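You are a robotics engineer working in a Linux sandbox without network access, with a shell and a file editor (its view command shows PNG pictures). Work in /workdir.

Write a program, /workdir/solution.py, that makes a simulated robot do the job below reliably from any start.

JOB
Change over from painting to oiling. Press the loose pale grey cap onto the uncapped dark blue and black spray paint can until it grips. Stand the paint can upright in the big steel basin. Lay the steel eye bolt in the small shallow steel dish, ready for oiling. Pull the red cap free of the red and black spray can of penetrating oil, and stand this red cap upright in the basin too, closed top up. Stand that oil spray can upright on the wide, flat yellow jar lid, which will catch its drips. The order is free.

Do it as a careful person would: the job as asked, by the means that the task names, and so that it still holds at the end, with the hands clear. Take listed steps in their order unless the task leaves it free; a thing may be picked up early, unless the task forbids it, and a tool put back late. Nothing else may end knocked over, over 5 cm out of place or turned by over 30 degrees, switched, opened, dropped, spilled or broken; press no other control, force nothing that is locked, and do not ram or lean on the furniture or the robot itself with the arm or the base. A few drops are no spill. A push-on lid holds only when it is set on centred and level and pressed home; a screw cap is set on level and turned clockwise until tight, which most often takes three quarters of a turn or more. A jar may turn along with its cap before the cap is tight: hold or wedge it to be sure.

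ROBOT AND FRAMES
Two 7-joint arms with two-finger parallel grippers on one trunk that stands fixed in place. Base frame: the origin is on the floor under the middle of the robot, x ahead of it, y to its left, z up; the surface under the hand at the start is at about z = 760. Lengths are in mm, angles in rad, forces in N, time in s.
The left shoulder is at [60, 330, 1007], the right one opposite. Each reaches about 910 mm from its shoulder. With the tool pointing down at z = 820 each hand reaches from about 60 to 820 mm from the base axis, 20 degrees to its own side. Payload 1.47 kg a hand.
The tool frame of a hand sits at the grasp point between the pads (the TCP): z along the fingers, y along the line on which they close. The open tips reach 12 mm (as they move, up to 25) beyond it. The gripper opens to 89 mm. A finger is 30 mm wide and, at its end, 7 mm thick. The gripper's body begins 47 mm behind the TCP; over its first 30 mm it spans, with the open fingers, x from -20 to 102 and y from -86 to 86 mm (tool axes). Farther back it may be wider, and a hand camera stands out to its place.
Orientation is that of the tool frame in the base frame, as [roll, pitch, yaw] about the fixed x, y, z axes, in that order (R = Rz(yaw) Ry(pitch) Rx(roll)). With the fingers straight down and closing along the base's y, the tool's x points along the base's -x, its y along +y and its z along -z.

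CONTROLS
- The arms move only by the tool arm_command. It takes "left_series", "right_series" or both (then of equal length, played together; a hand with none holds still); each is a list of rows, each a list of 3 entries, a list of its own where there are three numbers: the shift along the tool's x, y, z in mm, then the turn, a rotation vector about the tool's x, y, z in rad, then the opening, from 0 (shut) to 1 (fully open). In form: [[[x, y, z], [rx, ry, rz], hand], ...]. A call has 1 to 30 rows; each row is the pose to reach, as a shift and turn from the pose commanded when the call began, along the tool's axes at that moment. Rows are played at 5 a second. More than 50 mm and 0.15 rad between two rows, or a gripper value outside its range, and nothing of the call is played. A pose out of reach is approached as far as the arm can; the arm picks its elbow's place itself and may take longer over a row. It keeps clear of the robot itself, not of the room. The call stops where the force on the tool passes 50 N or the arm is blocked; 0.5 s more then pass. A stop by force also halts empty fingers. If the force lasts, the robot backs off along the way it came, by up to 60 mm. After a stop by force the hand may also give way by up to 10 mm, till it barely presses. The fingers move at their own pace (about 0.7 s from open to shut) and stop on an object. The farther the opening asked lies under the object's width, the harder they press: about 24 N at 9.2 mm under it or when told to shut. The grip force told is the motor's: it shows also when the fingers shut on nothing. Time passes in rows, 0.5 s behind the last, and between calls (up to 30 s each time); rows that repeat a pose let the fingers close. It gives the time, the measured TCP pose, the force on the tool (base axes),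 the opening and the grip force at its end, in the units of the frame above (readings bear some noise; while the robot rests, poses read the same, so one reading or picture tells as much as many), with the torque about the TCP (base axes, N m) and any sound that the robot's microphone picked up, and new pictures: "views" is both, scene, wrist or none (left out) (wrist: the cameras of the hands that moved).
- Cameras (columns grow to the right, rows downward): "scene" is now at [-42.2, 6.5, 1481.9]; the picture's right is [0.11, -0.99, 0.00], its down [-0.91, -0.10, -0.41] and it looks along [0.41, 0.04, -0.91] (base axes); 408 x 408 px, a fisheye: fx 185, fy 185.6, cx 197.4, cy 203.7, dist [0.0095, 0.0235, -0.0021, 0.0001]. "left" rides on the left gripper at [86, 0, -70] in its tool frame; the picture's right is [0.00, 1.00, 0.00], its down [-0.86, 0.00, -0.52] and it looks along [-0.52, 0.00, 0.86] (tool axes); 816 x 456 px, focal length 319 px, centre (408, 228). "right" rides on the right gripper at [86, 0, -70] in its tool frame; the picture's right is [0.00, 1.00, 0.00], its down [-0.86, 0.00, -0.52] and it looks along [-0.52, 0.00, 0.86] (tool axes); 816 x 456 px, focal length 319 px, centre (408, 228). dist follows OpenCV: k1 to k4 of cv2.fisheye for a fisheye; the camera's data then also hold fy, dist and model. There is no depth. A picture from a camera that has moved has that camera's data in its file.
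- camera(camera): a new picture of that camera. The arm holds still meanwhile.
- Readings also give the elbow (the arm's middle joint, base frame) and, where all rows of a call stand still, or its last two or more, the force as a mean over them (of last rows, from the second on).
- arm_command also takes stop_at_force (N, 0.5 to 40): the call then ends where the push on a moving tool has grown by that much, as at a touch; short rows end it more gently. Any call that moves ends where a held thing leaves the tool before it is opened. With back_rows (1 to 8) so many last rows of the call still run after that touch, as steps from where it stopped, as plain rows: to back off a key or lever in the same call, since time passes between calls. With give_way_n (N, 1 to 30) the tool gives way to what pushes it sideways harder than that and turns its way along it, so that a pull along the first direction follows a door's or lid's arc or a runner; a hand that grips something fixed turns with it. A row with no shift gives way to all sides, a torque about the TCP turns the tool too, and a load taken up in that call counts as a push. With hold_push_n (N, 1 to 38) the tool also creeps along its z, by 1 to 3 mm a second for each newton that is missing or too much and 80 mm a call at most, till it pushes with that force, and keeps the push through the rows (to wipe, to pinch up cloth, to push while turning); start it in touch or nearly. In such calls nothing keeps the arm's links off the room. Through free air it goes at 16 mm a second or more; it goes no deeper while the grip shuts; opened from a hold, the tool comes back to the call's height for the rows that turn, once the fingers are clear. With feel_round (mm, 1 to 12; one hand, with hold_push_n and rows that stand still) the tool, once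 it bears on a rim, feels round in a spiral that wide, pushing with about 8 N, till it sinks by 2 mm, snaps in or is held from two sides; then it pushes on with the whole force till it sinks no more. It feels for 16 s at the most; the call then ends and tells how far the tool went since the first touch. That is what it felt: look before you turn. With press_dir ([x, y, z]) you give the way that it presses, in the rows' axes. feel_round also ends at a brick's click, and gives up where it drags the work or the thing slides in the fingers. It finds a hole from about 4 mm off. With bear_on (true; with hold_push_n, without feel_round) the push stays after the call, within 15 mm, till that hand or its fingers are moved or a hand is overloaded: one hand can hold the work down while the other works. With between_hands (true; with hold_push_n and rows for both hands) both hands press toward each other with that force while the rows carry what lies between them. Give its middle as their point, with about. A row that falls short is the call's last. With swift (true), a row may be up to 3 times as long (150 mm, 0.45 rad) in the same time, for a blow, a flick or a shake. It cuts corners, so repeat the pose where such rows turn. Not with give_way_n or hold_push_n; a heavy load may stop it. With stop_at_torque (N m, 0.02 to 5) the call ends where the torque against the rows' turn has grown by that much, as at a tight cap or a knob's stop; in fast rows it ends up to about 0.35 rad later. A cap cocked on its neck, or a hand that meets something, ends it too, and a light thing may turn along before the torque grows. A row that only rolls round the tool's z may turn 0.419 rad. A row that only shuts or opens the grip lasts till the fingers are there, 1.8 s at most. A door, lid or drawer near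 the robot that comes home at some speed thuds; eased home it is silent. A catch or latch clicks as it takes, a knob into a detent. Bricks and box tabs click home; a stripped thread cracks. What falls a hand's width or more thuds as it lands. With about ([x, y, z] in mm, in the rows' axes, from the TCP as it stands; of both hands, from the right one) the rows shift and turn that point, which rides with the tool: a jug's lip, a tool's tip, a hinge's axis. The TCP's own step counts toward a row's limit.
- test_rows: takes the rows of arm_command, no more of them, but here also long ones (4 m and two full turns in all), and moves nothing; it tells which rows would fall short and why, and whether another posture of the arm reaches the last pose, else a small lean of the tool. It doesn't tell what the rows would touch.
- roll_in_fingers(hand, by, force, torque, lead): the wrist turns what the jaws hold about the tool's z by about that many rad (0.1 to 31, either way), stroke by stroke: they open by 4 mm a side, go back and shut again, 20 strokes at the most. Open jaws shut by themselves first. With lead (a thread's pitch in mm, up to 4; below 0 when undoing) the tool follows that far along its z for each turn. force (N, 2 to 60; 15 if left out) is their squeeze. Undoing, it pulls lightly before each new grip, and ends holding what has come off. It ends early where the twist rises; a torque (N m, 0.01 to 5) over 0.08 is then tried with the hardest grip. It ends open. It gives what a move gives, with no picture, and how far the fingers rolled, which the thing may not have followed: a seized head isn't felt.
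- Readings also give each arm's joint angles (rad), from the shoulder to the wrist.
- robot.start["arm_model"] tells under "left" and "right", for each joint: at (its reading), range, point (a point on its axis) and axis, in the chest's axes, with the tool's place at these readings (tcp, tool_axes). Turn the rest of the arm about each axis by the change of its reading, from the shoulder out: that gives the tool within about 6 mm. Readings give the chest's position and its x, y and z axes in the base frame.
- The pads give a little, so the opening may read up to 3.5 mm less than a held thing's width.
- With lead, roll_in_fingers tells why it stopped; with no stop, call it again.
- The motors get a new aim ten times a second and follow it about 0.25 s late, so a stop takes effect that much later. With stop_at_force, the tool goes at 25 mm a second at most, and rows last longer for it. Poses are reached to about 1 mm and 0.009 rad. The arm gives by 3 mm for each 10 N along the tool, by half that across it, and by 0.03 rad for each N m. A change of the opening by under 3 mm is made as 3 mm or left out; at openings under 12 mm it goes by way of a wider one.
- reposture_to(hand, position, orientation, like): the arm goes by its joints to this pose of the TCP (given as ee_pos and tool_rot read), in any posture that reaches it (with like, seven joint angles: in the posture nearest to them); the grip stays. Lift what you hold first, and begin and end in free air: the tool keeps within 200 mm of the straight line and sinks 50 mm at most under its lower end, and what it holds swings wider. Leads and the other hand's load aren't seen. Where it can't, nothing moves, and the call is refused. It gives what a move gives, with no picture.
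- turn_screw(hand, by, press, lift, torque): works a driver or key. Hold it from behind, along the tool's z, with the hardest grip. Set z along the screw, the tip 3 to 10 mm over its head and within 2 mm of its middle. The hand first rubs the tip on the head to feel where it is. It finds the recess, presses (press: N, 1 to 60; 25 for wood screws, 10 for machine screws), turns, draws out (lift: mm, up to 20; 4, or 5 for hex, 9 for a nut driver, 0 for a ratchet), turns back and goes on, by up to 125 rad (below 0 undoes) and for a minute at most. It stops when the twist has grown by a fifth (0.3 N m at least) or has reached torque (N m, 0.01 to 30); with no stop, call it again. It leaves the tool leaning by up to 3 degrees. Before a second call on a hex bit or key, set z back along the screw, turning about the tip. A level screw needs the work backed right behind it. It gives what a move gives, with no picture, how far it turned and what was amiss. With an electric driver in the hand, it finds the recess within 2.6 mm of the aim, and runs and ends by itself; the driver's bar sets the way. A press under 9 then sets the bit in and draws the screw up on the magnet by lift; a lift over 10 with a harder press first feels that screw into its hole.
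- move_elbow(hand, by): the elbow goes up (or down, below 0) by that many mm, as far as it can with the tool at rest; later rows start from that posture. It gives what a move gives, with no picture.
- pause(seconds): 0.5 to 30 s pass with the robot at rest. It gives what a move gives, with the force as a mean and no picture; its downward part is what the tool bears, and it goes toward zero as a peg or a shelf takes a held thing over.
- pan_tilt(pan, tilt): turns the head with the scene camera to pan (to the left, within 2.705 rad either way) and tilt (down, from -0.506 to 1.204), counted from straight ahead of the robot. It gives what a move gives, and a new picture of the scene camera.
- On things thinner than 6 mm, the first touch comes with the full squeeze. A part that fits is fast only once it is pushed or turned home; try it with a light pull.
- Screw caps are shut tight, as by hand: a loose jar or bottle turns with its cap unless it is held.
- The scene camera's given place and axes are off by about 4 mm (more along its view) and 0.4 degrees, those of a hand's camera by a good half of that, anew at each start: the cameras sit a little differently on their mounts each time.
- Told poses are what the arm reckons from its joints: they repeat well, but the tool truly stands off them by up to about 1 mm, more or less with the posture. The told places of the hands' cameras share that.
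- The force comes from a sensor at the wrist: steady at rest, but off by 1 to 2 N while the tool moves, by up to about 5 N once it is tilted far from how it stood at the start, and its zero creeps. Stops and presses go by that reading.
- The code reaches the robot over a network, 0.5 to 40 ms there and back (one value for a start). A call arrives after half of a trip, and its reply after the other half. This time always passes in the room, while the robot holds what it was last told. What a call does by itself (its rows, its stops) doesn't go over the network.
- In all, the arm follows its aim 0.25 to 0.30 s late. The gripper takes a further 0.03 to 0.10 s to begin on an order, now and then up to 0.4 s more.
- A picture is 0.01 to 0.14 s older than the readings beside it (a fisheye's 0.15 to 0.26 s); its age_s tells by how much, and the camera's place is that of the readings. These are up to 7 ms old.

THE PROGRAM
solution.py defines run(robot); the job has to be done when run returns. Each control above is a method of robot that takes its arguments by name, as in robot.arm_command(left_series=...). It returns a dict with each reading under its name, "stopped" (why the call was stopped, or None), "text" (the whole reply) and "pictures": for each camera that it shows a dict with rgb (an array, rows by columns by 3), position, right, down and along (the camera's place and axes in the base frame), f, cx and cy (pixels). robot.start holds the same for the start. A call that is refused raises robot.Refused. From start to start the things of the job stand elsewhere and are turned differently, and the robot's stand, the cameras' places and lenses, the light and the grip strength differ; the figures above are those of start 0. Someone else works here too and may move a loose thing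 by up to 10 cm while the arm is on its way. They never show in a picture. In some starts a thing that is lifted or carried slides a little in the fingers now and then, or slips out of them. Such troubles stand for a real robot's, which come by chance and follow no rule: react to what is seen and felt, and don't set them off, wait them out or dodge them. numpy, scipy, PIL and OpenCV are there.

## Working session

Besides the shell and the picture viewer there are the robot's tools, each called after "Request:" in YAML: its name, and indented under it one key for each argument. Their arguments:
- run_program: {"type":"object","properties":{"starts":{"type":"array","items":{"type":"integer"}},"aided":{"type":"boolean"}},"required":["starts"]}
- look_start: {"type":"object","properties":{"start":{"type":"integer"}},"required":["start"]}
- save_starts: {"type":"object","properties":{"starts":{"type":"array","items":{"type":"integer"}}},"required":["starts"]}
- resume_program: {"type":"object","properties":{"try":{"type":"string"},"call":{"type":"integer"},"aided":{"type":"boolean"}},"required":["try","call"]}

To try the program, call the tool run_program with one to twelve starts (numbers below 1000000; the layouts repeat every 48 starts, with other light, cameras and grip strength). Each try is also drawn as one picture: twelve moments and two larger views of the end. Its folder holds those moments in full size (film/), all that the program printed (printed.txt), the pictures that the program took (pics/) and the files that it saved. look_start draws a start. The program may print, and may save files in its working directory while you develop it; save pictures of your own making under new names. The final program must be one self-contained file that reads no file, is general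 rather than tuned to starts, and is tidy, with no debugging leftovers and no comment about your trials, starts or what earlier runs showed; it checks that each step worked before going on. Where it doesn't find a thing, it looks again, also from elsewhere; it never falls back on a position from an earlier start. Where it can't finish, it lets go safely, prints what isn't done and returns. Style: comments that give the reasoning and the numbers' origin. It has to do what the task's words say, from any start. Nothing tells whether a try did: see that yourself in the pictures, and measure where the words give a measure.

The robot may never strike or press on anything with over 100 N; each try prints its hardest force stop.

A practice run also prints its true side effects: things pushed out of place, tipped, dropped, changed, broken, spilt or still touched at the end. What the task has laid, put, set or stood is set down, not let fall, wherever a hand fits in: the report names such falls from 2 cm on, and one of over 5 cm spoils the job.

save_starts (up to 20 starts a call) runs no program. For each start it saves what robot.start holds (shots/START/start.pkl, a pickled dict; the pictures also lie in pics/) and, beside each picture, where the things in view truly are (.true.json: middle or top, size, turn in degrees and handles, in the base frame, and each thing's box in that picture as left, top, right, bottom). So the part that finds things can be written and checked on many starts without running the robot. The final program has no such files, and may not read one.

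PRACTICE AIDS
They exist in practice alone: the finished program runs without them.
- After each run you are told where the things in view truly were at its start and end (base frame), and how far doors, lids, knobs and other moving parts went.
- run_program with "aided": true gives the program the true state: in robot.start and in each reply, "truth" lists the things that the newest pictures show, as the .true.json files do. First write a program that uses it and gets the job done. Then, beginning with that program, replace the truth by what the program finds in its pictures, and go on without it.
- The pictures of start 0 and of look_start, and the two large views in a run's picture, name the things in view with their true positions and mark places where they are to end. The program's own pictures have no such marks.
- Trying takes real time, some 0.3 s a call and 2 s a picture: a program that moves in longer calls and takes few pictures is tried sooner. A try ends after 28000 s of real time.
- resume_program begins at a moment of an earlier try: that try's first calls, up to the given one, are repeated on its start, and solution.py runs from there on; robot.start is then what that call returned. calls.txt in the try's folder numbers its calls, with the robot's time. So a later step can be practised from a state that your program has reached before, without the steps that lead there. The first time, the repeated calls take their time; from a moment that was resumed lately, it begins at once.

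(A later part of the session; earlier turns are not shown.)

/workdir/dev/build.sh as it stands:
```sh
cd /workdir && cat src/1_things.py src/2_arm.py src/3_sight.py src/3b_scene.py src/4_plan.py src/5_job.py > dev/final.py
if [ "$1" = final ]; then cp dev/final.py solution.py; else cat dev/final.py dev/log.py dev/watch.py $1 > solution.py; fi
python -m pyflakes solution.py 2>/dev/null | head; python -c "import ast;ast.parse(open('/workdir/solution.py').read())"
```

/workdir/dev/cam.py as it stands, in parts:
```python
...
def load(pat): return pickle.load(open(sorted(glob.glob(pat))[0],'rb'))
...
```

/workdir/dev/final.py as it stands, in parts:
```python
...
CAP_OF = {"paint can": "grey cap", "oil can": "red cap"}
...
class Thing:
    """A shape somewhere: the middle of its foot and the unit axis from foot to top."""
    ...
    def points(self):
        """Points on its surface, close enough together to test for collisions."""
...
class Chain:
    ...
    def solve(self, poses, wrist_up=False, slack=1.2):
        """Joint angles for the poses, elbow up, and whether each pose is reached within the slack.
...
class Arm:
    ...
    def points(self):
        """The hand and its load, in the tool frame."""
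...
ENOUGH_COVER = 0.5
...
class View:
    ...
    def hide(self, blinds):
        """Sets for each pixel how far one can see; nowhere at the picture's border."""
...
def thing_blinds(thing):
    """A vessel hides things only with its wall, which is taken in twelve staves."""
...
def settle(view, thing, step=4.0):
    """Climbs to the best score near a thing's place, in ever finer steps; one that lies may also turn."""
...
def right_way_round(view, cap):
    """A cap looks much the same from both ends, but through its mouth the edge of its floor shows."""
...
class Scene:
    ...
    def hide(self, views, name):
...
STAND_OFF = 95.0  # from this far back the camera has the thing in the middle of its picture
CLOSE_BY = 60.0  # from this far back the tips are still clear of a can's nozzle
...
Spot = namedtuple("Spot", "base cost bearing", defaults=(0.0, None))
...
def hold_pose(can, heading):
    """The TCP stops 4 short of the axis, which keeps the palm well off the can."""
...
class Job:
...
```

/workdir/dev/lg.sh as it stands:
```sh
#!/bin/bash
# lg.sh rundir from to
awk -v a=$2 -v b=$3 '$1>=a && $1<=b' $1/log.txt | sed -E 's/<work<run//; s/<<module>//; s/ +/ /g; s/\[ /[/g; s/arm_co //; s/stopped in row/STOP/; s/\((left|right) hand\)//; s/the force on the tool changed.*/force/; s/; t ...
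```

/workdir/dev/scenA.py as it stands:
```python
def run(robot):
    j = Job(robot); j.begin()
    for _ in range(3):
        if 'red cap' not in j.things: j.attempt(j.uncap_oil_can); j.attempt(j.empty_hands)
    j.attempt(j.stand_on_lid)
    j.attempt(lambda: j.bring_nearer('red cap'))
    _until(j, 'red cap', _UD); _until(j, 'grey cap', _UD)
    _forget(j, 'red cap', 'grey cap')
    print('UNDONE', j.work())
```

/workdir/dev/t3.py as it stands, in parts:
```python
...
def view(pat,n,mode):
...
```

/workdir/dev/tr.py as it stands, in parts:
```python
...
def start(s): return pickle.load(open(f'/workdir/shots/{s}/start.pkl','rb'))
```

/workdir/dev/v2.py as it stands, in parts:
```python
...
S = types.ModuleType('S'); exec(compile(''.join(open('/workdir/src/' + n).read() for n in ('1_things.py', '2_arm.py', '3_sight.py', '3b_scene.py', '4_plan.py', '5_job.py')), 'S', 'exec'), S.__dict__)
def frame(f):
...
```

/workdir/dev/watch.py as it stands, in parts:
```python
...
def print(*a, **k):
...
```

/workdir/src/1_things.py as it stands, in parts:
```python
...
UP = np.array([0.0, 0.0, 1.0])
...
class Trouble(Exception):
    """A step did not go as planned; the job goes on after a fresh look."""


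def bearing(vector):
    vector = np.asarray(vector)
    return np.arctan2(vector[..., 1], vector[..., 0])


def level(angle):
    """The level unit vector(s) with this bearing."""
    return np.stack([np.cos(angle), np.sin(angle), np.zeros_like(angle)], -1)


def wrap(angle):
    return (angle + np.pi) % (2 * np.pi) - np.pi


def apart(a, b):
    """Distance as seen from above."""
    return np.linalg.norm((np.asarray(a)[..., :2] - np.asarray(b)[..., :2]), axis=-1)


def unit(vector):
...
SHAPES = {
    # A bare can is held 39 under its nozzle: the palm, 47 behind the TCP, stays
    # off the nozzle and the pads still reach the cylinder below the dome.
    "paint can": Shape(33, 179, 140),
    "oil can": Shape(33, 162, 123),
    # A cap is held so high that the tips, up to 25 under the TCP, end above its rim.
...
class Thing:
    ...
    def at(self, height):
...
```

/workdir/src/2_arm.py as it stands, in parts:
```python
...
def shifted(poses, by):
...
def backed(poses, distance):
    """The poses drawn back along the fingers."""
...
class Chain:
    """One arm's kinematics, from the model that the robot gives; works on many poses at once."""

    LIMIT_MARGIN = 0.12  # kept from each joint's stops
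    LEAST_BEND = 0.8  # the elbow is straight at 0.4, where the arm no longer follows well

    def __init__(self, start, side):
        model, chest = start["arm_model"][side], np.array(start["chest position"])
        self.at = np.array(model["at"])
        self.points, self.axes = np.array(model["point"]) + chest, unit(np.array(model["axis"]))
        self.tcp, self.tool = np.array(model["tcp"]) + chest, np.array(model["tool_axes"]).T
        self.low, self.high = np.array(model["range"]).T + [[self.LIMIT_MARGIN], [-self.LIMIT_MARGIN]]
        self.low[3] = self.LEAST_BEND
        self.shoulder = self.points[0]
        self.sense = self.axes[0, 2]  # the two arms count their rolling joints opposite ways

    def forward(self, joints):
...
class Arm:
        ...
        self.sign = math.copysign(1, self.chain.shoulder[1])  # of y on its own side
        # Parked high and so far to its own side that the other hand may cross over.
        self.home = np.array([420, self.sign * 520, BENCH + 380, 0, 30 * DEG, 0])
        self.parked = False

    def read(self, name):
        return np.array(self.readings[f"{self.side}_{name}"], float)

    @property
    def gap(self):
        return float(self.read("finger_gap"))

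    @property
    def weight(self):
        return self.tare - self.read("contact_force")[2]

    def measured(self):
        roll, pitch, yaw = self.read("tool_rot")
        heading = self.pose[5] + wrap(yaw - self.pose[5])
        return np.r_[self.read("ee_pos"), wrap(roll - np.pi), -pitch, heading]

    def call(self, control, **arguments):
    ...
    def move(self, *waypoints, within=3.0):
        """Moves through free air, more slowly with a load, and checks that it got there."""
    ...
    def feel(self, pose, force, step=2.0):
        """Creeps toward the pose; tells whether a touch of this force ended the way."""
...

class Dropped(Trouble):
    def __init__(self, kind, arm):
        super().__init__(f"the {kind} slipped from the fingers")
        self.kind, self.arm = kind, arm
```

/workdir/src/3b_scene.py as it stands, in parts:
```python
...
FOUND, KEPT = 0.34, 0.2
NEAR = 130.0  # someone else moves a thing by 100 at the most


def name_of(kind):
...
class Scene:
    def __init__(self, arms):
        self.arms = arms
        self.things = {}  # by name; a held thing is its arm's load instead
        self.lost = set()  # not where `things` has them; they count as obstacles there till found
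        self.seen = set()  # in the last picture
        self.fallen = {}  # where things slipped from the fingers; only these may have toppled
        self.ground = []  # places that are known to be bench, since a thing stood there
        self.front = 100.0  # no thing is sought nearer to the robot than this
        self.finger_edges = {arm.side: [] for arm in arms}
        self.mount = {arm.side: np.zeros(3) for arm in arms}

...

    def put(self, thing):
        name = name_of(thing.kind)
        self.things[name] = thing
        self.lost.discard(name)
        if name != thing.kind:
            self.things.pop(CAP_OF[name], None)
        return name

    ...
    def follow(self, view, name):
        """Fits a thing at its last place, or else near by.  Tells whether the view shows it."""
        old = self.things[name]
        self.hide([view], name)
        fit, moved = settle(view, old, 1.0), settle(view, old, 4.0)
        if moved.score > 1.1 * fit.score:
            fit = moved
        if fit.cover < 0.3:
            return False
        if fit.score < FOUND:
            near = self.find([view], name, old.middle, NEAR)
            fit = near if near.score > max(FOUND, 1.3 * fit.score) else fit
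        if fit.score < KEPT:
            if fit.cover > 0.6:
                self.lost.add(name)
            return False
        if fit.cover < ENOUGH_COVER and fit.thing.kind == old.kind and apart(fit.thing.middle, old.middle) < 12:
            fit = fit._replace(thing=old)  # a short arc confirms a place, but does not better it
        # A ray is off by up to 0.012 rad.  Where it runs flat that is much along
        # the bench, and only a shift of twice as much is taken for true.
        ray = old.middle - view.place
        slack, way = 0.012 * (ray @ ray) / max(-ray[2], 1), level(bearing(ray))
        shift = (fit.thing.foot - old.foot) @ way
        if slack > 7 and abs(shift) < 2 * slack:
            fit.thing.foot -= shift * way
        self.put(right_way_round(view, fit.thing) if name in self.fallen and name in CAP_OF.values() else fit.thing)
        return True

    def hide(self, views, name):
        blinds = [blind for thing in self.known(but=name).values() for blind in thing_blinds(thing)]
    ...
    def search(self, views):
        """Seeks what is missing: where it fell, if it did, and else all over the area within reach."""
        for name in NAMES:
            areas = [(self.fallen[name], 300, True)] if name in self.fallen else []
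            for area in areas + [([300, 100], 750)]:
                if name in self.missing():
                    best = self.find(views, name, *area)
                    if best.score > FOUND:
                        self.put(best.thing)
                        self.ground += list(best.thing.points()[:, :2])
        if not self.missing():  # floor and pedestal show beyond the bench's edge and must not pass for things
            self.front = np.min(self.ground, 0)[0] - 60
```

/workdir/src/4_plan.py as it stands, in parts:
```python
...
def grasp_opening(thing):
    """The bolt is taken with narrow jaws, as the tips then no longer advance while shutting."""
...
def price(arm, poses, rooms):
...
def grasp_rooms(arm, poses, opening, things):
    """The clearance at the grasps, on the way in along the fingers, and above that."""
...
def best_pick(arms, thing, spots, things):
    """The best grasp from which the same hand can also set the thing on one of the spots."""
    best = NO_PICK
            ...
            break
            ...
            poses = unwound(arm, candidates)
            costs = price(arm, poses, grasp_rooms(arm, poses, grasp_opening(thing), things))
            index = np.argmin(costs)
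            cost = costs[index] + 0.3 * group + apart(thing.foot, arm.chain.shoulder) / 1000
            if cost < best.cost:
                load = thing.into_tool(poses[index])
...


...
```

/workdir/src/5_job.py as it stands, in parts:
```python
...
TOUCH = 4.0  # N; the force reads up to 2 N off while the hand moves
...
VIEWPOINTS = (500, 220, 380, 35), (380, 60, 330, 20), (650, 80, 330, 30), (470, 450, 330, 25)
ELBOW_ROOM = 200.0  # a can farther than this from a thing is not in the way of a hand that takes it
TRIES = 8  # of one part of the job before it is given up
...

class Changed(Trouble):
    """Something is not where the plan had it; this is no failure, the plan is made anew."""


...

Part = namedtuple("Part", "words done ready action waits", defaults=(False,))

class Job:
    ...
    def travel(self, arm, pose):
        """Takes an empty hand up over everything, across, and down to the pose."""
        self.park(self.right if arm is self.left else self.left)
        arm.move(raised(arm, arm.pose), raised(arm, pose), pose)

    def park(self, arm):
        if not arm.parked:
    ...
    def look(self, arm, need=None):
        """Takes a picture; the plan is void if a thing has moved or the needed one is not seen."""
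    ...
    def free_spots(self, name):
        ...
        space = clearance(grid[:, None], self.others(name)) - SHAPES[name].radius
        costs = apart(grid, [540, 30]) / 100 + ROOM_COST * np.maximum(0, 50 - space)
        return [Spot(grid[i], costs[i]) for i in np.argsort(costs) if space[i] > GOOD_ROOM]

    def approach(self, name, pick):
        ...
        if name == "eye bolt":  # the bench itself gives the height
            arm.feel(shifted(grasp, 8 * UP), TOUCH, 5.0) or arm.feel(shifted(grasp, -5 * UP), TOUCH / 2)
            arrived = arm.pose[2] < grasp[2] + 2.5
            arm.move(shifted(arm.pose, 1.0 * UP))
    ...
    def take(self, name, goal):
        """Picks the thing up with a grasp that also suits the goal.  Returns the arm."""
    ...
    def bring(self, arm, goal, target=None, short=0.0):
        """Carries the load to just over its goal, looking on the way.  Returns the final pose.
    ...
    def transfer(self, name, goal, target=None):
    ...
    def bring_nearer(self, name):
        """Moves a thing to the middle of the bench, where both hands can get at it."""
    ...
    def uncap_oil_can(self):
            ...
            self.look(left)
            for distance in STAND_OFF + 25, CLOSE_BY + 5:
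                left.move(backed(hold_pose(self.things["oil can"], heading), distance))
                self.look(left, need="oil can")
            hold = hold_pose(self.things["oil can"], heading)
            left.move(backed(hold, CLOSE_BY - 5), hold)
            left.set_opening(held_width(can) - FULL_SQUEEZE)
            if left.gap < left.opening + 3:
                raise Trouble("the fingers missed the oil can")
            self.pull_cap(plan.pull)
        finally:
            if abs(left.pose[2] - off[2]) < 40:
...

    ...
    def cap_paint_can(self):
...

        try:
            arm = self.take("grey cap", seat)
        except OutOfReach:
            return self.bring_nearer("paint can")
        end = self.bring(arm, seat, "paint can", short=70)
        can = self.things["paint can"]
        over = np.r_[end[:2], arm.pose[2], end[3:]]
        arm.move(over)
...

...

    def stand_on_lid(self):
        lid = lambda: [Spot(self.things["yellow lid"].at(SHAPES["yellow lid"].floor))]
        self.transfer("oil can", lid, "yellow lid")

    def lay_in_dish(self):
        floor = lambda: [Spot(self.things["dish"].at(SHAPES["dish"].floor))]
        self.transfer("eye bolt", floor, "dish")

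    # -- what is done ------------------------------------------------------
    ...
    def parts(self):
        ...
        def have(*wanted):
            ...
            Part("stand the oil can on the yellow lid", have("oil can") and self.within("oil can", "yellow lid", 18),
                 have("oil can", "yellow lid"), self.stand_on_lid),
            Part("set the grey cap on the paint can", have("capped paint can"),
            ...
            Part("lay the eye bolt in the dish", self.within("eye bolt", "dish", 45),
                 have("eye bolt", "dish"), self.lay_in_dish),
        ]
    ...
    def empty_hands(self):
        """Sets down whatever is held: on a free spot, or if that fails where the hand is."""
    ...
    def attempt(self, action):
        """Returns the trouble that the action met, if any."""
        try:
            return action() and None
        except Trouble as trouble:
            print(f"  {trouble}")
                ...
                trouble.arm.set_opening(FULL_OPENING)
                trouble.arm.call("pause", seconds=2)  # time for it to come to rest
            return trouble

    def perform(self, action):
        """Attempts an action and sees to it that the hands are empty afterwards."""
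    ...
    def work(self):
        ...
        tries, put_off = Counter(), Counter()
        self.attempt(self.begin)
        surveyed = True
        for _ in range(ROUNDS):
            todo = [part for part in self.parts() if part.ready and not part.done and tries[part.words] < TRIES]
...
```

```bash
cd /workdir/dev; cat > t34.py <<'EOF'
from mock import *
import glob
class R: start=start(4)
j=S.Job(R); A={a.side:a for a in j.arms}
from collections import Counter
rows=[]
for d in sorted(glob.glob('../runs/038_start*')+glob.glob('../runs/024_start*')):
    out=[]
    for f in sorted(glob.glob(d+'/v*.pkl')):
        p=pickle.load(open(f,'rb')); s=p['side']; q=p['joints'][s]; pose=p['poses'][s]
        if pose[4]>1.2: continue
        n,ok=A[s].chain.solve(pose); n=n[0]
        rows.append((n[5],q[5],abs(q[2]+q[4]-n[2]-n[4]),pose[4]/S.DEG))
        if abs(q[2]+q[4]-n[2]-n[4])>1.3: out.append(f'{f[-7:-4]}{s[0]}:{n[5]:.1f}/{q[5]:.1f}')
    if out: print(d[8:],len(out),' '.join(out[:9]))
r=np.array(rows)
for lean in (-20,0,10,20,30,35,40,50):
    m=abs(r[:,3]-lean)<2.4
    if m.any(): print(lean,m.sum(),np.percentile(r[m,0],[0,5,25,50]),np.percentile(r[m,1],[0,5,25,50]))
for pose in [[501,-50,791,0,l,-45] for l in (0,10,20,30,40,50)]+[[827,92,940,0,l,-18] for l in (20,30,40,50)]+[[827,92,1000,0,l,-18] for l in (20,30,40,50)]:
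    p=np.array(pose,float); p[3:]*=S.DEG; print(pose,*A['left'].chain.solve(p))
EOF
python t34.py | cut -c1-200
```

```text
024_start26 6 003l:0.8/0.9 004r:0.8/0.9 026r:0.7/0.7 036r:0.9/0.9 047l:0.8/0.9 048r:0.8/0.9
024_start27 3 003l:0.8/0.9 004r:0.8/0.9 049r:0.8/0.9
024_start28 12 003l:0.8/0.9 004r:0.8/0.9 034l:1.2/1.3 035l:0.9/1.1 036l:0.8/1.0 037l:0.6/0.8 038l:0.7/0.8 039l:0.7/0.8 040l:0.6/0.6
024_start29 4 003l:0.8/0.9 004r:0.8/0.9 047r:0.8/0.9 055r:0.8/0.9
024_start30 4 003l:0.8/0.9 004r:0.8/0.9 040l:0.8/0.9 041r:0.8/0.9
024_start31 12 001l:1.4/1.9 002r:1.5/1.4 003l:0.8/0.9 004r:0.8/0.9 037r:0.8/0.9 038l:1.2/1.3 039r:1.1/1.3 050l:0.8/0.8 051r:0.8/0.9
024_start33 10 001l:1.8/1.8 003l:0.8/0.9 004r:0.8/0.9 021r:0.7/0.7 032r:0.8/0.9 033r:0.5/0.6 035l:0.8/0.9 036r:0.8/0.9 045l:0.8/0.9
024_start34 5 003l:0.8/0.9 004r:0.8/0.9 044r:0.8/0.9 052l:0.8/0.9 053r:0.8/0.9
024_start35 17 003l:0.8/0.9 004r:0.8/0.9 034l:1.2/1.3 035l:0.8/1.0 036l:0.7/0.9 037l:0.8/0.8 038r:0.8/0.9 039l:1.2/1.3 040l:0.8/0.9
024_start36 18 002r:2.0/1.7 003l:0.8/0.9 004r:0.8/0.9 030l:0.8/0.9 031r:0.8/0.9 037l:0.7/0.8 038l:0.3/0.3 039l:0.2/0.3 040l:0.1/0.2
024_start37 7 003l:0.8/0.9 004r:0.8/0.9 005l:1.1/1.3 006r:1.1/1.3 029r:0.7/0.8 050l:0.8/0.9 051r:0.8/0.9
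024_start39 6 002r:1.8/1.5 003l:0.8/0.9 004r:0.8/0.9 022r:0.7/0.8 043l:0.8/0.9 044r:0.8/0.9
038_start100 46 003l:0.8/0.9 004r:0.8/0.9 021l:-0.3/-0.4 022l:-0.3/-0.5 023l:-0.4/-0.6 024l:-0.2/-0.4 025l:-0.3/-0.8 026l:-0.4/-0.8 027l:-0.3/-0.8
038_start101 4 003l:0.8/0.9 004r:0.8/0.9 041l:0.8/0.9 042r:0.8/0.9
038_start102 5 003l:0.8/0.9 004r:0.8/0.9 033l:0.8/0.9 034r:0.8/0.9 056r:0.8/0.9
038_start103 3 003l:0.8/0.9 004r:0.8/0.9 042r:0.8/0.9
038_start104 6 001l:1.8/1.5 002r:1.8/1.5 003l:0.8/0.9 004r:0.8/0.9 047l:0.8/0.9 048r:0.8/0.9
038_start105 3 003l:0.8/0.9 004r:0.8/0.9 041r:0.8/0.9
038_start106 8 001l:1.6/1.4 002r:2.0/1.7 003l:0.8/0.9 004r:0.8/0.9 035l:0.8/0.9 036l:0.7/0.8 040l:0.8/1.0 041r:0.8/0.9
038_start107 6 001l:1.9/1.7 003l:0.8/0.9 004r:0.8/0.9 038r:0.8/0.9 043r:0.8/0.9 053r:0.8/0.9
038_start44 4 003l:0.8/0.9 004r:0.8/0.9 041l:0.8/0.9 042r:0.8/0.9
038_start45 5 003l:0.8/0.9 004r:0.8/0.9 021r:0.3/0.4 022r:0.2/0.2 040r:0.8/0.9
038_start46 18 001l:1.8/1.5 002r:2.0/1.7 003l:0.8/0.9 004r:0.8/0.9 018r:0.8/0.9 029r:0.7/0.7 031r:0.8/0.8 032r:0.8/0.8 035r:0.8/0.8
038_start47 4 001l:1.8/1.6 003l:0.8/0.9 004r:0.8/0.9 042r:0.8/0.9
0 232 [0.57 0.62 0.77 0.89] [0.59 0.64 0.78 0.91]
10 52 [0.31 0.41 0.65 0.73] [0.31 0.41 0.65 0.73]
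20 635 [0.02 0.2  0.54 0.72] [0.1  0.3  0.57 0.74]
30 90 [-0.2  -0.12  0.09  0.19] [-0.2  -0.12  0.09  0.19]
35 120 [0.81 0.82 0.82 0.82] [0.8  0.81 0.86 0.86]
40 47 [-0.42 -0.41 -0.35 -0.3 ] [-1.32 -1.31 -1.15 -0.91]
50 11 [-0.71 -0.71 -0.4   0.67] [-1.05 -1.04 -0.96  0.65]
[501, -50, 791, 0, 0, -45] [[ 0.71  0.59 -0.    1.75  0.    0.8  -0.07]] [ True]
[501, -50, 791, 0, 10, -45] [[ 0.7   0.51  0.01  1.95  0.02  0.51 -0.09]] [ True]
[501, -50, 791, 0, 20, -45] [[ 0.67  0.47  0.04  2.12  0.06  0.21 -0.13]] [ True]
[501, -50, 791, 0, 30, -45] [[ 0.6   0.47  0.12  2.24  0.09 -0.09 -0.19]] [ True]
[501, -50, 791, 0, 40, -45] [[ 0.49  0.53  0.23  2.33  0.06 -0.4  -0.21]] [ True]
[501, -50, 791, 0, 50, -45] [[ 0.49  0.62  0.2   2.36 -0.04 -0.7  -0.14]] [ True]
[827, 92, 940, 0, 20, -18] [[ 0.3   1.11  0.    0.8   0.    1.17 -0.02]] [False]
[827, 92, 940, 0, 30, -18] [[ 0.3   0.91  0.    0.97  0.01  0.74 -0.02]] [ True]
[827, 92, 940, 0, 40, -18] [[ 0.29  0.8   0.01  1.26  0.01  0.38 -0.02]] [ True]
[827, 92, 940, 0, 50, -18] [[ 0.29  0.78  0.02  1.42  0.01  0.07 -0.03]] [ True]
[827, 92, 1000, 0, 20, -18] [[ 0.3   1.01  0.    0.8   0.    1.3  -0.01]] [False]
[827, 92, 1000, 0, 30, -18] [[ 0.3   0.91  0.    0.8   0.01  0.91 -0.02]] [False]
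[827, 92, 1000, 0, 40, -18] [[ 0.29  0.75  0.01  1.18  0.01  0.52 -0.02]] [ True]
[827, 92, 1000, 0, 50, -18] [[ 0.29  0.7   0.02  1.38  0.01  0.19 -0.03]] [ True]
```

```bash
cd /workdir; python - <<'EOF'
p='src/2_arm.py'; s=open(p).read()
s=s.replace("""    LEAST_BEND = 0.8  # the elbow is straight at 0.4, where the arm no longer follows well
""","""    LEAST_BEND = 0.8  # the elbow is straight at 0.4, where the arm no longer follows well
    # A wrist bent farther back than this does not straighten on the way out: the
    # forearm rolls over instead, and in that posture the arm reaches less far.
    LEAST_PITCH = -0.15
""")
s=s.replace("""    def measured(self):""","""    @property
    def bent_back(self):
        return self.read("joint angles")[5] < Chain.LEAST_PITCH

    def measured(self):""")
open(p,'w').write(s)
p='src/4_plan.py'; s=open(p).read()
s=s.replace("""            costs = price(arm, poses, grasp_rooms(arm, poses, grasp_opening(thing), things))
            index = np.argmin(costs)
""","""            costs = price(arm, poses, grasp_rooms(arm, poses, grasp_opening(thing), things))
            costs[arm.chain.solve(poses)[0][:, 5] < Chain.LEAST_PITCH] = np.inf
            index = np.argmin(costs)
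""")
open(p,'w').write(s)
p='src/5_job.py'; s=open(p).read()
s=s.replace("""        self.park(self.right if arm is self.left else self.left)
        arm.move(raised""","""        self.park(self.right if arm is self.left else self.left)
        if arm.bent_back:
            self.park(arm)  # this sets its posture right
        arm.move(raised""")
open(p,'w').write(s)
EOF
cd dev; OMP_NUM_THREADS=1 OPENBLAS_NUM_THREADS=1 timeout 560 python mock.py 0 | cut -c1-200
```

```text
bad 0 [(5, 32), (6, 16)]
7 unreach:r:move<park<begin (31, None, 0)
```

```bash
cd /workdir; cp -r src src_v2; python - <<'EOF'
def edit(path, pairs):
    s=open(path).read()
    for a,b in pairs:
        assert s.count(a)==1,(path,a,s.count(a))
        s=s.replace(a,b)
    open(path,'w').write(s)

edit('src/1_things.py',[
('''    """A step did not go as planned; the job goes on after a fresh look."""
''','''    """A step did not go as planned; the job goes on after a fresh look."""


class Changed(Trouble):
    """Something is not where the plan had it; this is no failure, the plan is made anew."""


class Dropped(Trouble):
    """A load has left the fingers."""

    def __init__(self, kind, arm):
        super().__init__(f"the {kind} slipped from the fingers")
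        self.kind, self.arm = kind, arm


class OutOfReach(Trouble):
    """No grasp or no place was found for a thing."""

    def __init__(self, name):
        super().__init__(f"no hand can do that with the {name}")
        self.name = name
'''),
("np.linalg.norm((np.asarray(a)[..., :2] - np.asarray(b)[..., :2]), axis=-1)","np.linalg.norm(np.asarray(a)[..., :2] - np.asarray(b)[..., :2], axis=-1)"),
])
s=open('src/2_arm.py').read(); s=s[:s.index("class Dropped(Trouble):")]; open('src/2_arm.py','w').write(s)
s=open('src/5_job.py').read(); a=s.index("class Changed(Trouble):"); b=s.index("Part = namedtuple"); s=s[:a].rstrip('\n')+"\n\n# A part of the job.  ready: what it needs is known and stands.  waits: it is better done later.\n"+s[b:]; open('src/5_job.py','w').write(s)

edit('src/3b_scene.py',[
("NEAR = 130.0  # someone else moves a thing by 100 at the most\n",
 "NEAR = 130.0  # someone else moves a thing by 100 at the most\n"
 "ROLL = 300.0  # a thing that falls may bounce and roll this far\n"
 "IN_REACH = (300, 100), 750  # middle and radius of the area ahead that holds all the hands can reach\n"),
("areas = [(self.fallen[name], 300, True)] if name in self.fallen else []","areas = [(self.fallen[name], ROLL, True)] if name in self.fallen else []"),
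("for area in areas + [([300, 100], 750)]:","for area in areas + [IN_REACH]:"),
])
edit('src/5_job.py',[
("ELBOW_ROOM = 200.0","MIDDLE = 540, 30  # both hands reach here with ease, and the left one also from the side\nELBOW_ROOM = 200.0"),
("apart(grid, [540, 30]) / 100","apart(grid, MIDDLE) / 100"),
("""            arm.feel(shifted(grasp, 8 * UP), TOUCH, 5.0) or arm.feel(shifted(grasp, -5 * UP), TOUCH / 2)
""","""            if not arm.feel(shifted(grasp, 8 * UP), TOUCH, 5.0):
                arm.feel(shifted(grasp, -5 * UP), TOUCH / 2)
"""),
("""            return action() and None
        except""","""            action()
        except"""),
("""                trouble.arm.call("pause", seconds=2)  # time for it to come to rest
            return trouble
""","""                trouble.arm.call("pause", seconds=2)  # time for it to come to rest
            return trouble
        return None
"""),
("""        self.attempt(self.begin)
        surveyed = True
""","""        surveyed = not self.attempt(self.begin)
"""),
("""    def stand_on_lid(self):
        lid = lambda: [Spot(self.things["yellow lid"].at(SHAPES["yellow lid"].floor))]
        self.transfer("oil can", lid, "yellow lid")

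    def lay_in_dish(self):
        floor = lambda: [Spot(self.things["dish"].at(SHAPES["dish"].floor))]
        self.transfer("eye bolt", floor, "dish")
""","""    def put_in_middle(self, name, target):
        self.transfer(name, lambda: [Spot(self.things[target].at(SHAPES[target].floor))], target)
"""),
("""have("oil can", "yellow lid"), self.stand_on_lid),""","""have("oil can", "yellow lid"), lambda: self.put_in_middle("oil can", "yellow lid")),"""),
("""have("eye bolt", "dish"), self.lay_in_dish),""","""have("eye bolt", "dish"), lambda: self.put_in_middle("eye bolt", "dish")),"""),
("""            for distance in STAND_OFF + 25, CLOSE_BY + 5:
                left.move(backed(hold_pose(self.things["oil can"], heading), distance))
                self.look(left, need="oil can")
            hold = hold_pose(self.things["oil can"], heading)
            left.move(backed(hold, CLOSE_BY - 5), hold)
""","""            for distance in STAND_OFF + 25, CLOSE_BY + 5:
                left.move(backed(hold_pose(self.things["oil can"], heading), distance))
                self.look(left, need="oil can")
            # From the side 1 N tips the can, too little to feel, so the hand
            # looks on in steps too short to push it over should it be moved.
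            hold = hold_pose(self.things["oil can"], heading)
            for distance in 44, 22, 0:
                left.move(backed(hold, distance))
                self.look(left, need="oil can")
"""),
])
EOF
sed -i 's/j.attempt(j.stand_on_lid)/j.attempt(lambda: j.put_in_middle("oil can", "yellow lid"))/' dev/scenA.py; sh dev/build.sh
```

```text
(no output)
```

Request:
run_program:
  starts: [148]
  aided: true

```text
start 148: the program ran to its end; ended at 270 s after 176 calls; force stops 0; side effects: none; picture: runs/040_start148/film.png
truly, at the start (base frame, mm): spray can middle [827.0, 92.0, 849.0], turned -1.0 degrees; steel basin middle [570.0, -280.0, 797.0], turned -90.0 degrees; eye bolt middle [484.0, 205.0, 764.0], turned -96.0 degrees; steel parts dish middle [539.0, 508.0, 781.0], turned 15.0 degrees; penetrating oil can middle [688.0, 8.0, 841.0], turned -144.0 degrees; lid middle [688.0, 8.0, 913.0], turned -144.0 degrees; yellow jar lid middle [680.0, 300.0, 768.0], turned -90.0 degrees; lid middle [500.0, -50.0, 786.0], turned -90.0 degrees
truly, at the end (base frame, mm): spray can middle [551.0, -244.0, 853.0], turned -31.0 degrees; steel basin middle [570.0, -280.0, 797.0], turned -90.0 degrees; eye bolt middle [543.0, 509.0, 778.0], turned 15.0 degrees; steel parts dish middle [539.0, 508.0, 781.0], turned 15.0 degrees; penetrating oil can middle [682.0, 300.0, 857.0], turned -125.0 degrees; lid middle [616.0, -282.0, 789.0], turned 121.0 degrees; yellow jar lid middle [680.0, 300.0, 768.0], turned -90.0 degrees; lid middle [551.0, -244.0, 937.0], turned -110.0 degrees
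truly, parts that move: top middle drawer unit drawer slides from 0 (shut) to 455 (open) mm: 0 at the start, 0 to 0 on the way, 0 at the end; green motor shaft turns from 0 (shut) to 360 (open) degrees: -0 at the start, -0 to -0 on the way, -0 at the end; second middle drawer unit drawer slides from 0 (shut) to 455 (open) mm: 0 at the start, 0 to 0 on the way, 0 at the end; blue pliers handle turns from 0 (shut) to 32 (open) degrees: 0 at the start, 0 to 0 on the way, 0 at the end; red pliers handle turns from 0 (shut) to 32 (open) degrees: -0 at the start, -0 to -0 on the way, -0 at the end; third middle drawer unit drawer slides from 0 (shut) to 455 (open) mm: 0 at the start, 0 to 0 on the way, 0 at the end; parts case latch turns from 0 (shut) to 90 (open) degrees: -0 at the start, -0 to -0 on the way, -0 at the end; top left drawer unit drawer slides from 0 (shut) to 455 (open) mm: 0 at the start, 0 to 0 on the way, 0 at the end
Next: pull the red cap off the oil can
Next: stand the oil can on the yellow lid
Next: set the grey cap on the paint can
  no hand can do that with the grey cap
Next: lay the eye bolt in the dish
Next: set the grey cap on the paint can
Next: stand the paint can in the basin
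The job is done.
```

```bash
cd /workdir; dev/lg.sh runs/040_start148 13 30 150 | grep -v " camera "; echo ...; dev/lg.sh runs/040_start148 38 52 170 | grep  " V0"; echo ...;  dev/lg.sh runs/040_start148 72 150 150 | grep -E "##|cap_paint|set_down" | grep -vE " camera |approach" | head -34
```

```text
13 t33.1 r 1 move<park<uncap_oil_can<attempt [500.4 -220.2 1140. ] [0. 30. 0.] F [-0.3 -0.1 0.2] gap 88.8 0.0 - 
14 t35.4 r repost 0 reposture<park<uncap_oil_can<attempt<perform [420.8 -519.9 1141.1] [0. 30. -0.] F [-0.1 -0.5 0.2] gap 88.8 0.0 - 
15 t38.1 l repost 0 reposture<uncap_oil_can<attempt<perform<work [681.4 128. 1141.3] [-0. 78. -85.] F [1.2 -1. 1.7] gap 88.8 0.0 - 
16 V005 cpu0.3 basin=0.66/1.0 oil c=0.52/1.0 paint=0.48/0.3 grey =0.34/0.2 | ERR basin:3 oil can:1 
17 t41.2 l 7 move<uncap_oil_can<attempt<perform [678.2 129.1 870.6] [-1. 78. -84.] F [1.4 -1.1 1.8] gap 88.8 0.1 - 
18 V006 cpu0.3 basin=0.42/0.7 oil c=0.51/1.0 paint=0.47/0.4 grey =0.56/1.0 | ERR basin:9 oil can:3 paint can:8 grey cap:2 
19 t42.5 l 2 move<uncap_oil_can<attempt<perform [684. 72.5 859.1] [-1. 78. -84.] F [1.5 -1. 1.6] gap 88.8 0.1 - 
20 V007 cpu0.3 basin=0.34/0.6 oil c=0.60/1.0 grey =0.58/1.0 | ERR basin:14 oil can:3 grey cap:2 
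21 t43.7 l 1 move<uncap_oil_can<attempt<perform [684.5 52.6 855.7] [-1. 78. -84.] F [1.3 -1.3 1.9] gap 88.8 0.1 - 
22 V008 cpu0.2 basin=0.40/0.5 oil c=0.60/1.0 grey =0.58/1.0 | ERR basin:15 oil can:2 grey cap:2 
23 t44.9 l 1 move<uncap_oil_can<attempt<perform [686.1 30.4 850.5] [-1. 78. -84.] F [1.3 -1.4 1.7] gap 88.8 0.0 - 
24 V009 cpu0.2 basin=0.44/0.4 oil c=0.55/1.0 grey =0.56/0.9 | ERR basin:8 oil can:2 grey cap:2 
25 t46.0 l 1 move<uncap_oil_can<attempt<perform [688.5 8.9 845.8] [-1. 78. -84.] F [1.4 -1.3 1.5] gap 88.8 0.0 - 
26 V010 cpu0.2 oil c=0.66/0.8 grey =0.54/0.7 | ERR oil can:2 grey cap:3 
27 t47.4 l 1 set_opening<uncap_oil_can<attempt<perform [688. 9.7 846. ] [-1. 78. -84.] F [0.9 -0.8 1.8] gap 65.3 27.9 - 
28 t52.0 r 16 move<pull_cap<uncap_oil_can<attempt [695.4 -39.8 1001.4] [0. 30. 95.] F [-0.2 0.1 0.2] gap 88.8 0.1 - 
29 V011 cpu0.5 oil c=0.63/1.0 paint=0.51/1.0 grey =0.73/1.0 eye b=0.21/0.5 | ERR oil can:2 paint can:1 grey cap:2 eye bolt:3 
30 t53.6 r 2 move<pull_cap<uncap_oil_can<attempt [690.4 -19. 964.9] [0. 30. 95.] F [0.1 0.3 0.3] gap 88.8 0.0 - 
...
39 V012 cpu0.2 oil c=0.54/0.3 grey =0.61/0.8 | ERR oil can:2 grey cap:2 LOAD [-0.8 -0.5 -0.9] tilt 0.3 
41 V013 cpu0.2 basin=0.42/0.4 grey =0.55/0.4 | ERR basin:8 grey cap:2 LOAD [-1.2 0.9 -0.7] tilt 0.2 
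45 V014 cpu0.2 basin=0.23/0.3 | ERR basin:8 LOAD [-0.7 -0.4 -0.6] tilt 0.2 
48 V015 cpu0.2 basin=0.37/0.6 red c=0.74/1.0 grey =0.59/0.5 | ERR basin:2 grey cap:2 red cap:2 
...
72 t127.5 l 3 move<release<let_go<set_down [647.6 307.1 987.5] [0. 20. -10.] F [-0.4 0.6 -0.6] gap 80.0 0.1 - 
73 ## Next: set the grey cap on the paint can
83 t140.7 l 1 set_opening<grip<take<cap_paint_can [499.3 -49.3 792. ] [-0. 30. -45.] F [-0.3 0.2 -0.2] gap 66.0 28.1 - 
84 t141.6 l 2 move<take<cap_paint_can<attempt [498.7 -48.8 819.4] [-0. 30. -45.] F [-0.2 0.1 -0.3] gap 66.0 28.2 grey cap 
84 ## no hand can do that with the grey cap
85 t143.4 l 5 move<carry<bring<set_down [519.2 -0.7 821.2] [-0. 30. -45.] F [-0.2 0. -0.2] gap 66.0 27.9 grey cap 
87 t144.5 l 1 move<lower<set_down<<lambda> [519.5 -0.5 821.2] [-0. 30. -45.] F [-0.1 0. -0.2] gap 66.0 27.8 grey cap 
88 t145.2 l 1 move<lower<set_down<<lambda> [520.8 -0.2 819.8] [-0. 30. -45.] F [0. 0.1 -0.2] gap 66.0 27.9 grey cap 
89 t146.6 l 4 feel<lower<set_down<<lambda> [520.8 -0.2 801.7] [-0. 30. -45.] F [-0.2 -0.1 -0.2] gap 66.0 27.8 grey cap 
90 t148.5 l 11 feel<lower<set_down<<lambda> [520.4 -0.4 791.9] [-0. 30. -45.] F [0. 0.1 0.3] gap 66.0 28.0 grey cap STOP 7 : force
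92 t149.8 l 1 set_opening<release<let_go<set_down [520.3 -0.4 791.8] [-0. 30. -45.] F [-0.3 0.2 -0.2] gap 80.0 0.1 - 
93 t151.0 l 3 move<release<let_go<set_down [486.3 33.9 873.5] [0. 30. -45.] F [-0.2 0.1 -0.2] gap 80.0 0.0 - 
94 ## Next: lay the eye bolt in the dish
107 t170.3 l 16 move<carry<bring<set_down [523.2 382.4 855.8] [0. -0. -31.] F [-0.1 -0.3 -0.4] gap 7.5 27.5 eye bolt 
109 t173.3 l 11 move<carry<bring<set_down [547.4 509.9 856.7] [-0. 0. 15.] F [-0.1 0. -0.6] gap 7.5 27.6 eye bolt 
111 t174.3 l 1 move<lower<set_down<transfer [547.4 509.6 856.8] [0. 0. 15.] F [-0.2 0. -0.6] gap 7.5 28.4 eye bolt 
112 t175.2 l 1 move<lower<set_down<transfer [547.8 511. 855.7] [0. 0. 15.] F [-0.1 -0.2 -0.6] gap 7.5 27.7 eye bolt 
113 t177.7 l 10 feel<lower<set_down<transfer [547.6 511.1 809.3] [0. 0. 15.] F [-0.3 -0.2 -0.3] gap 7.5 27.9 eye bolt 
114 t179.7 l 11 feel<lower<set_down<transfer [548. 510.8 800.3] [0. 0. 15.] F [0.1 0. 0.1] gap 7.5 28.1 eye bolt STOP 7 : force
116 t180.9 l 1 set_opening<release<let_go<set_down [548. 510.8 800.3] [0. 0. 15.] F [0. -0.1 0. ] gap 21.6 0.1 - 
117 t182.0 l 3 move<release<let_go<set_down [546.7 511.1 895.3] [0. 0. 15.] F [0. -0.2 -0.3] gap 21.6 0.1 - 
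118 ## Next: set the grey cap on the paint can
129 t195.3 l 1 set_opening<grip<take<cap_paint_can [519.8 -0.2 791. ] [-0. 30. -30.] F [-0.6 0.6 0. ] gap 65.3 28.3 - 
130 t196.2 l 2 move<take<cap_paint_can<attempt [519.5 0.1 818.8] [-0. 30. -30.] F [-0.5 0.4 -0.4] gap 65.3 27.7 grey cap 
131 t200.5 l 18 move<carry<bring<cap_paint_can [660.6 117.9 855.3] [0. 30. -20.] F [-0.5 0.6 -0.1] gap 65.3 27.9 grey cap 
133 t205.5 l 21 move<carry<bring<cap_paint_can [761.6 119.2 997.7] [0. 30. -20.] F [-0.4 0.4 0.1] gap 65.3 27.6 grey cap 
135 t207.2 l 4 move<cap_paint_can<attempt<perform [827. 92.7 997.7] [0. 30. -20.] F [-0.5 0.7 -0.4] gap 65.3 27.8 grey cap 
137 t208.1 l 1 move<lower<cap_paint_can<attempt [826.9 92.7 998. ] [0. 30. -20.] F [-0.5 0.6 -0.3] gap 65.3 28.0 grey cap 
138 t210.7 l 10 feel<lower<cap_paint_can<attempt [826.7 92.3 947.9] [0. 30. -20.] F [-0.6 0.5 0.1] gap 65.3 27.8 grey cap 
139 t212.5 l 11 feel<lower<cap_paint_can<attempt [826.7 92.9 939. ] [0. 30. -20.] F [-0.7 0.6 0.5] gap 65.3 27.8 grey cap STOP 6 : force
140 t215.7 l 22 feel<cap_paint_can<attempt<perform [827.1 92.9 938. ] [0. 30. -21.] F [-1.2 0.5 0.9] gap 65.3 27.6 grey cap ['heard: snap'] STOP 13 : 
141 t216.7 l 1 set_opening<release<cap_paint_can<attempt [827.1 93.1 936.9] [0. 30. -21.] F [-0.5 0.6 0.2] gap 88.8 0.1 - 
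142 t217.8 l 3 move<release<cap_paint_can<attempt [781.5 108.7 1019. ] [0. 30. -20.] F [-0.5 0.4 -0.2] gap 88.8 0.1 - 
143 ## Next: stand the paint can in the basin
```

```bash
cd /workdir/dev; cat > t35.py <<'EOF'
from v2 import *
from multiprocessing import Pool
def one(f):
    d=frame(f); v=d['view']; out=[]
    if d['load']: v.blinds.append(d['load'].points())
    for n,t in d['T'].items():
        if n not in d['truth'] or n not in ('basin','dish','yellow lid','paint can','oil can') or t.toppled: continue
        c=np.array(d['truth'][n]['centre'],float); true=S.Thing(t.kind,[c[0],c[1],t.foot[2]])
        v.hide([b for m,o in d['T'].items() if m!=n for b in S.thing_blinds(o)])
        g=S.Thing(t.kind,true.foot+[5,-4,0]); fit,moved=S.settle(v,g,1.0),S.settle(v,g,4.0)
        if moved.score>1.1*fit.score: fit=moved
        if fit.cover<0.3 or fit.score<0.2: continue
        ray=true.middle-v.place; slack=0.012*(ray@ray)/max(-ray[2],1)
        out.append((n,fit.cover,fit.score,slack,*(fit.thing.foot-true.foot)[:2],bool(d['load'])))
    return out
fs=sorted(glob.glob('../runs/038_start*/v*.pkl')+glob.glob('../runs/040_start*/v*.pkl'))
with Pool(2) as P: R=[r for o in P.imap(one,fs,8) for r in o]
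pickle.dump(R,open('t35.pkl','wb'))
for n in ('basin','dish','yellow lid','paint can'):
    for c0,c1 in (0.3,0.4),(0.4,0.5),(0.5,0.7),(0.7,1.1):
        row=[]
        for s0,s1 in (0,5),(5,7),(7,11),(11,99):
            e=np.array([np.hypot(r[4],r[5]) for r in R if r[0]==n and c0<=r[1]<c1 and s0<=r[3]<s1])
            row.append(f'{len(e):3d}:{np.median(e):4.1f}/{np.percentile(e,90):4.1f}/{e.max():4.1f}' if len(e) else ' '*18)
        print(f'{n[:6]:6} {c0}',' | '.join(row))
EOF
OMP_NUM_THREADS=1 timeout 570 python t35.py
```

```text
basin  0.3   6: 2.5/ 4.1/ 4.1 |   8: 3.6/ 4.4/ 5.1 |  14: 4.6/ 6.5/ 7.0 |   6: 6.0/12.8/18.8
basin  0.4  17: 2.1/ 3.6/ 4.2 |   8: 3.2/ 4.5/ 5.6 |  11: 4.5/ 5.6/ 6.3 |  14: 6.8/10.2/21.7
basin  0.5  44: 2.5/ 4.0/ 9.0 |  21: 3.2/ 5.0/ 6.5 |  12: 4.7/ 6.0/ 6.3 |  20:10.2/19.1/20.1
basin  0.7  16: 2.2/ 3.6/ 3.6 |  24: 2.1/ 4.1/ 7.6 |   1: 5.6/ 5.6/ 5.6 |  15: 4.3/ 9.6/26.8
dish   0.3   1: 4.9/ 4.9/ 4.9 |   2: 4.5/ 6.2/ 6.6 |   5: 2.1/ 4.3/ 4.5 |   3: 6.0/ 6.0/ 6.0
dish   0.4   3: 3.5/ 6.1/ 6.8 |   8: 2.2/ 3.4/ 3.9 |   4: 3.0/ 7.3/ 9.1 |   1: 3.0/ 3.0/ 3.0
dish   0.5   8: 1.7/ 3.3/ 4.2 |  14: 2.5/ 3.8/ 5.7 |  10: 3.3/ 5.5/ 7.0 |   2: 7.5/ 7.5/ 7.5
dish   0.7  37: 1.1/ 2.7/ 6.0 |  16: 1.9/ 3.1/ 3.2 |  28: 3.0/ 4.5/ 6.3 |                   
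yellow 0.3   8: 1.6/ 5.4/10.8 |   4: 1.1/ 1.8/ 2.1 |  18: 1.5/ 3.7/ 4.3 |   1: 4.5/ 4.5/ 4.5
yellow 0.4   5: 2.5/ 4.0/ 4.5 |   8: 2.0/ 2.9/ 3.0 |  13: 2.1/ 4.5/ 5.1 |   1: 5.1/ 5.1/ 5.1
yellow 0.5  38: 1.1/ 2.6/ 3.5 |  20: 2.0/ 3.0/ 4.0 |  21: 3.8/ 4.6/ 5.1 |                   
yellow 0.7  15: 1.6/ 2.2/ 2.2 |  43: 1.4/ 2.5/ 4.6 |  29: 1.4/ 3.7/ 6.2 |  18: 3.9/ 5.8/ 6.0
paint  0.3  32: 2.5/ 4.0/ 4.7 |   3: 3.0/ 3.2/ 3.2 |   8: 4.9/ 6.2/ 6.5 |   2: 2.1/ 2.8/ 3.0
paint  0.4   8: 2.2/ 3.6/ 3.6 |   1: 1.8/ 1.8/ 1.8 |                    |   3: 1.0/ 1.5/ 1.6
paint  0.5  14: 2.1/ 3.6/ 3.6 |   2: 3.7/ 3.9/ 4.0 |   3: 4.5/ 5.6/ 5.9 |   1: 8.6/ 8.6/ 8.6
paint  0.7 125: 1.1/ 2.1/ 4.7 |  10: 2.2/ 4.9/ 7.4 |  13: 4.0/ 5.5/ 6.7 |   3: 5.5/ 9.3/10.2
```

```bash
cd /workdir/dev; python - <<'EOF'
import pickle, numpy as np
R=pickle.load(open('t35.pkl','rb'))
d=np.array([max(5,r[3])+3*(r[1]<0.5) for r in R]); e=np.array([np.hypot(r[4],r[5]) for r in R])
for a,b in (5,5.01),(5.01,8.01),(8.01,12),(12,20),(20,999):
    m=(d>=a)&(d<b); print(a,b,m.sum(),np.percentile((e/d)[m],[50,90,99,100]).round(2))
print('bias',np.mean([[r[4],r[5]] for r in R if r[3]<5],0))
EOF
cd /workdir; python - <<'EOF'
def edit(path, pairs):
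    s=open(path).read()
    for a,b in pairs:
        assert s.count(a)==1,(path,a,s.count(a))
        s=s.replace(a,b)
    open(path,'w').write(s)
s=open('src/3b_scene.py').read()
old=s[s.index("        if fit.cover < ENOUGH_COVER and fit.thing.kind == old.kind"):s.index("        return True\n\n    def hide")]
edit('src/3b_scene.py',[
(old,'''        # A ray is off by up to 0.012 rad, which along the bench is the more the
        # flatter it runs; and a short arc fits less well than a whole outline.
        ray = old.middle - view.place
        doubt = max(CLOSE_DOUBT, 0.012 * (ray @ ray) / max(-ray[2], 1)) + 3 * (fit.cover < ENOUGH_COVER)
        thing = fit.thing
        if doubt > self.doubt[name] and thing.kind == old.kind and np.linalg.norm(thing.foot - old.foot) < 1.6 * doubt:
            thing, doubt = old, self.doubt[name]  # a poorer view confirms the place, but does not better it
        if name in self.fallen and name in CAP_OF.values():
            thing = right_way_round(view, thing)
        self.put(thing, doubt)
'''),
("NEAR = 130.0 ","CLOSE_DOUBT, FAR_DOUBT = 5.0, 9.0  # the most that a place is off, seen from close by or from high up\nNEAR = 130.0 "),
("        self.lost = set() ","        self.doubt = {}  # by how much each place may be off\n        self.lost = set() "),
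("""    def put(self, thing):
        name = name_of(thing.kind)
        self.things[name] = thing
""","""    def put(self, thing, doubt=CLOSE_DOUBT):
        name = name_of(thing.kind)
        self.things[name], self.doubt[name] = thing, doubt
"""),
("self.put(best.thing)","self.put(best.thing, FAR_DOUBT)"),
])
edit('src/5_job.py',[
("""            arm = self.take("grey cap", seat)
        except OutOfReach:
            return self.bring_nearer("paint can")
        end = self.bring(arm, seat, "paint can", short=70)
""","""            arm = self.take("grey cap", seat)
            end = self.bring(arm, seat, "paint can", short=70)
        except OutOfReach:
            self.empty_hands()
            return self.bring_nearer("paint can")
"""),
])
EOF
sh dev/build.sh
```

```text
5 5.01 408 [0.32 0.63 1.04 1.8 ]
5.01 8.01 326 [0.32 0.59 1.07 1.35]
8.01 12 188 [0.32 0.58 0.73 0.82]
12 20 87 [0.35 0.59 1.24 1.52]
20 999 12 [0.72 0.9  0.91 0.91]
bias [-0.91260163  0.06910569]
```

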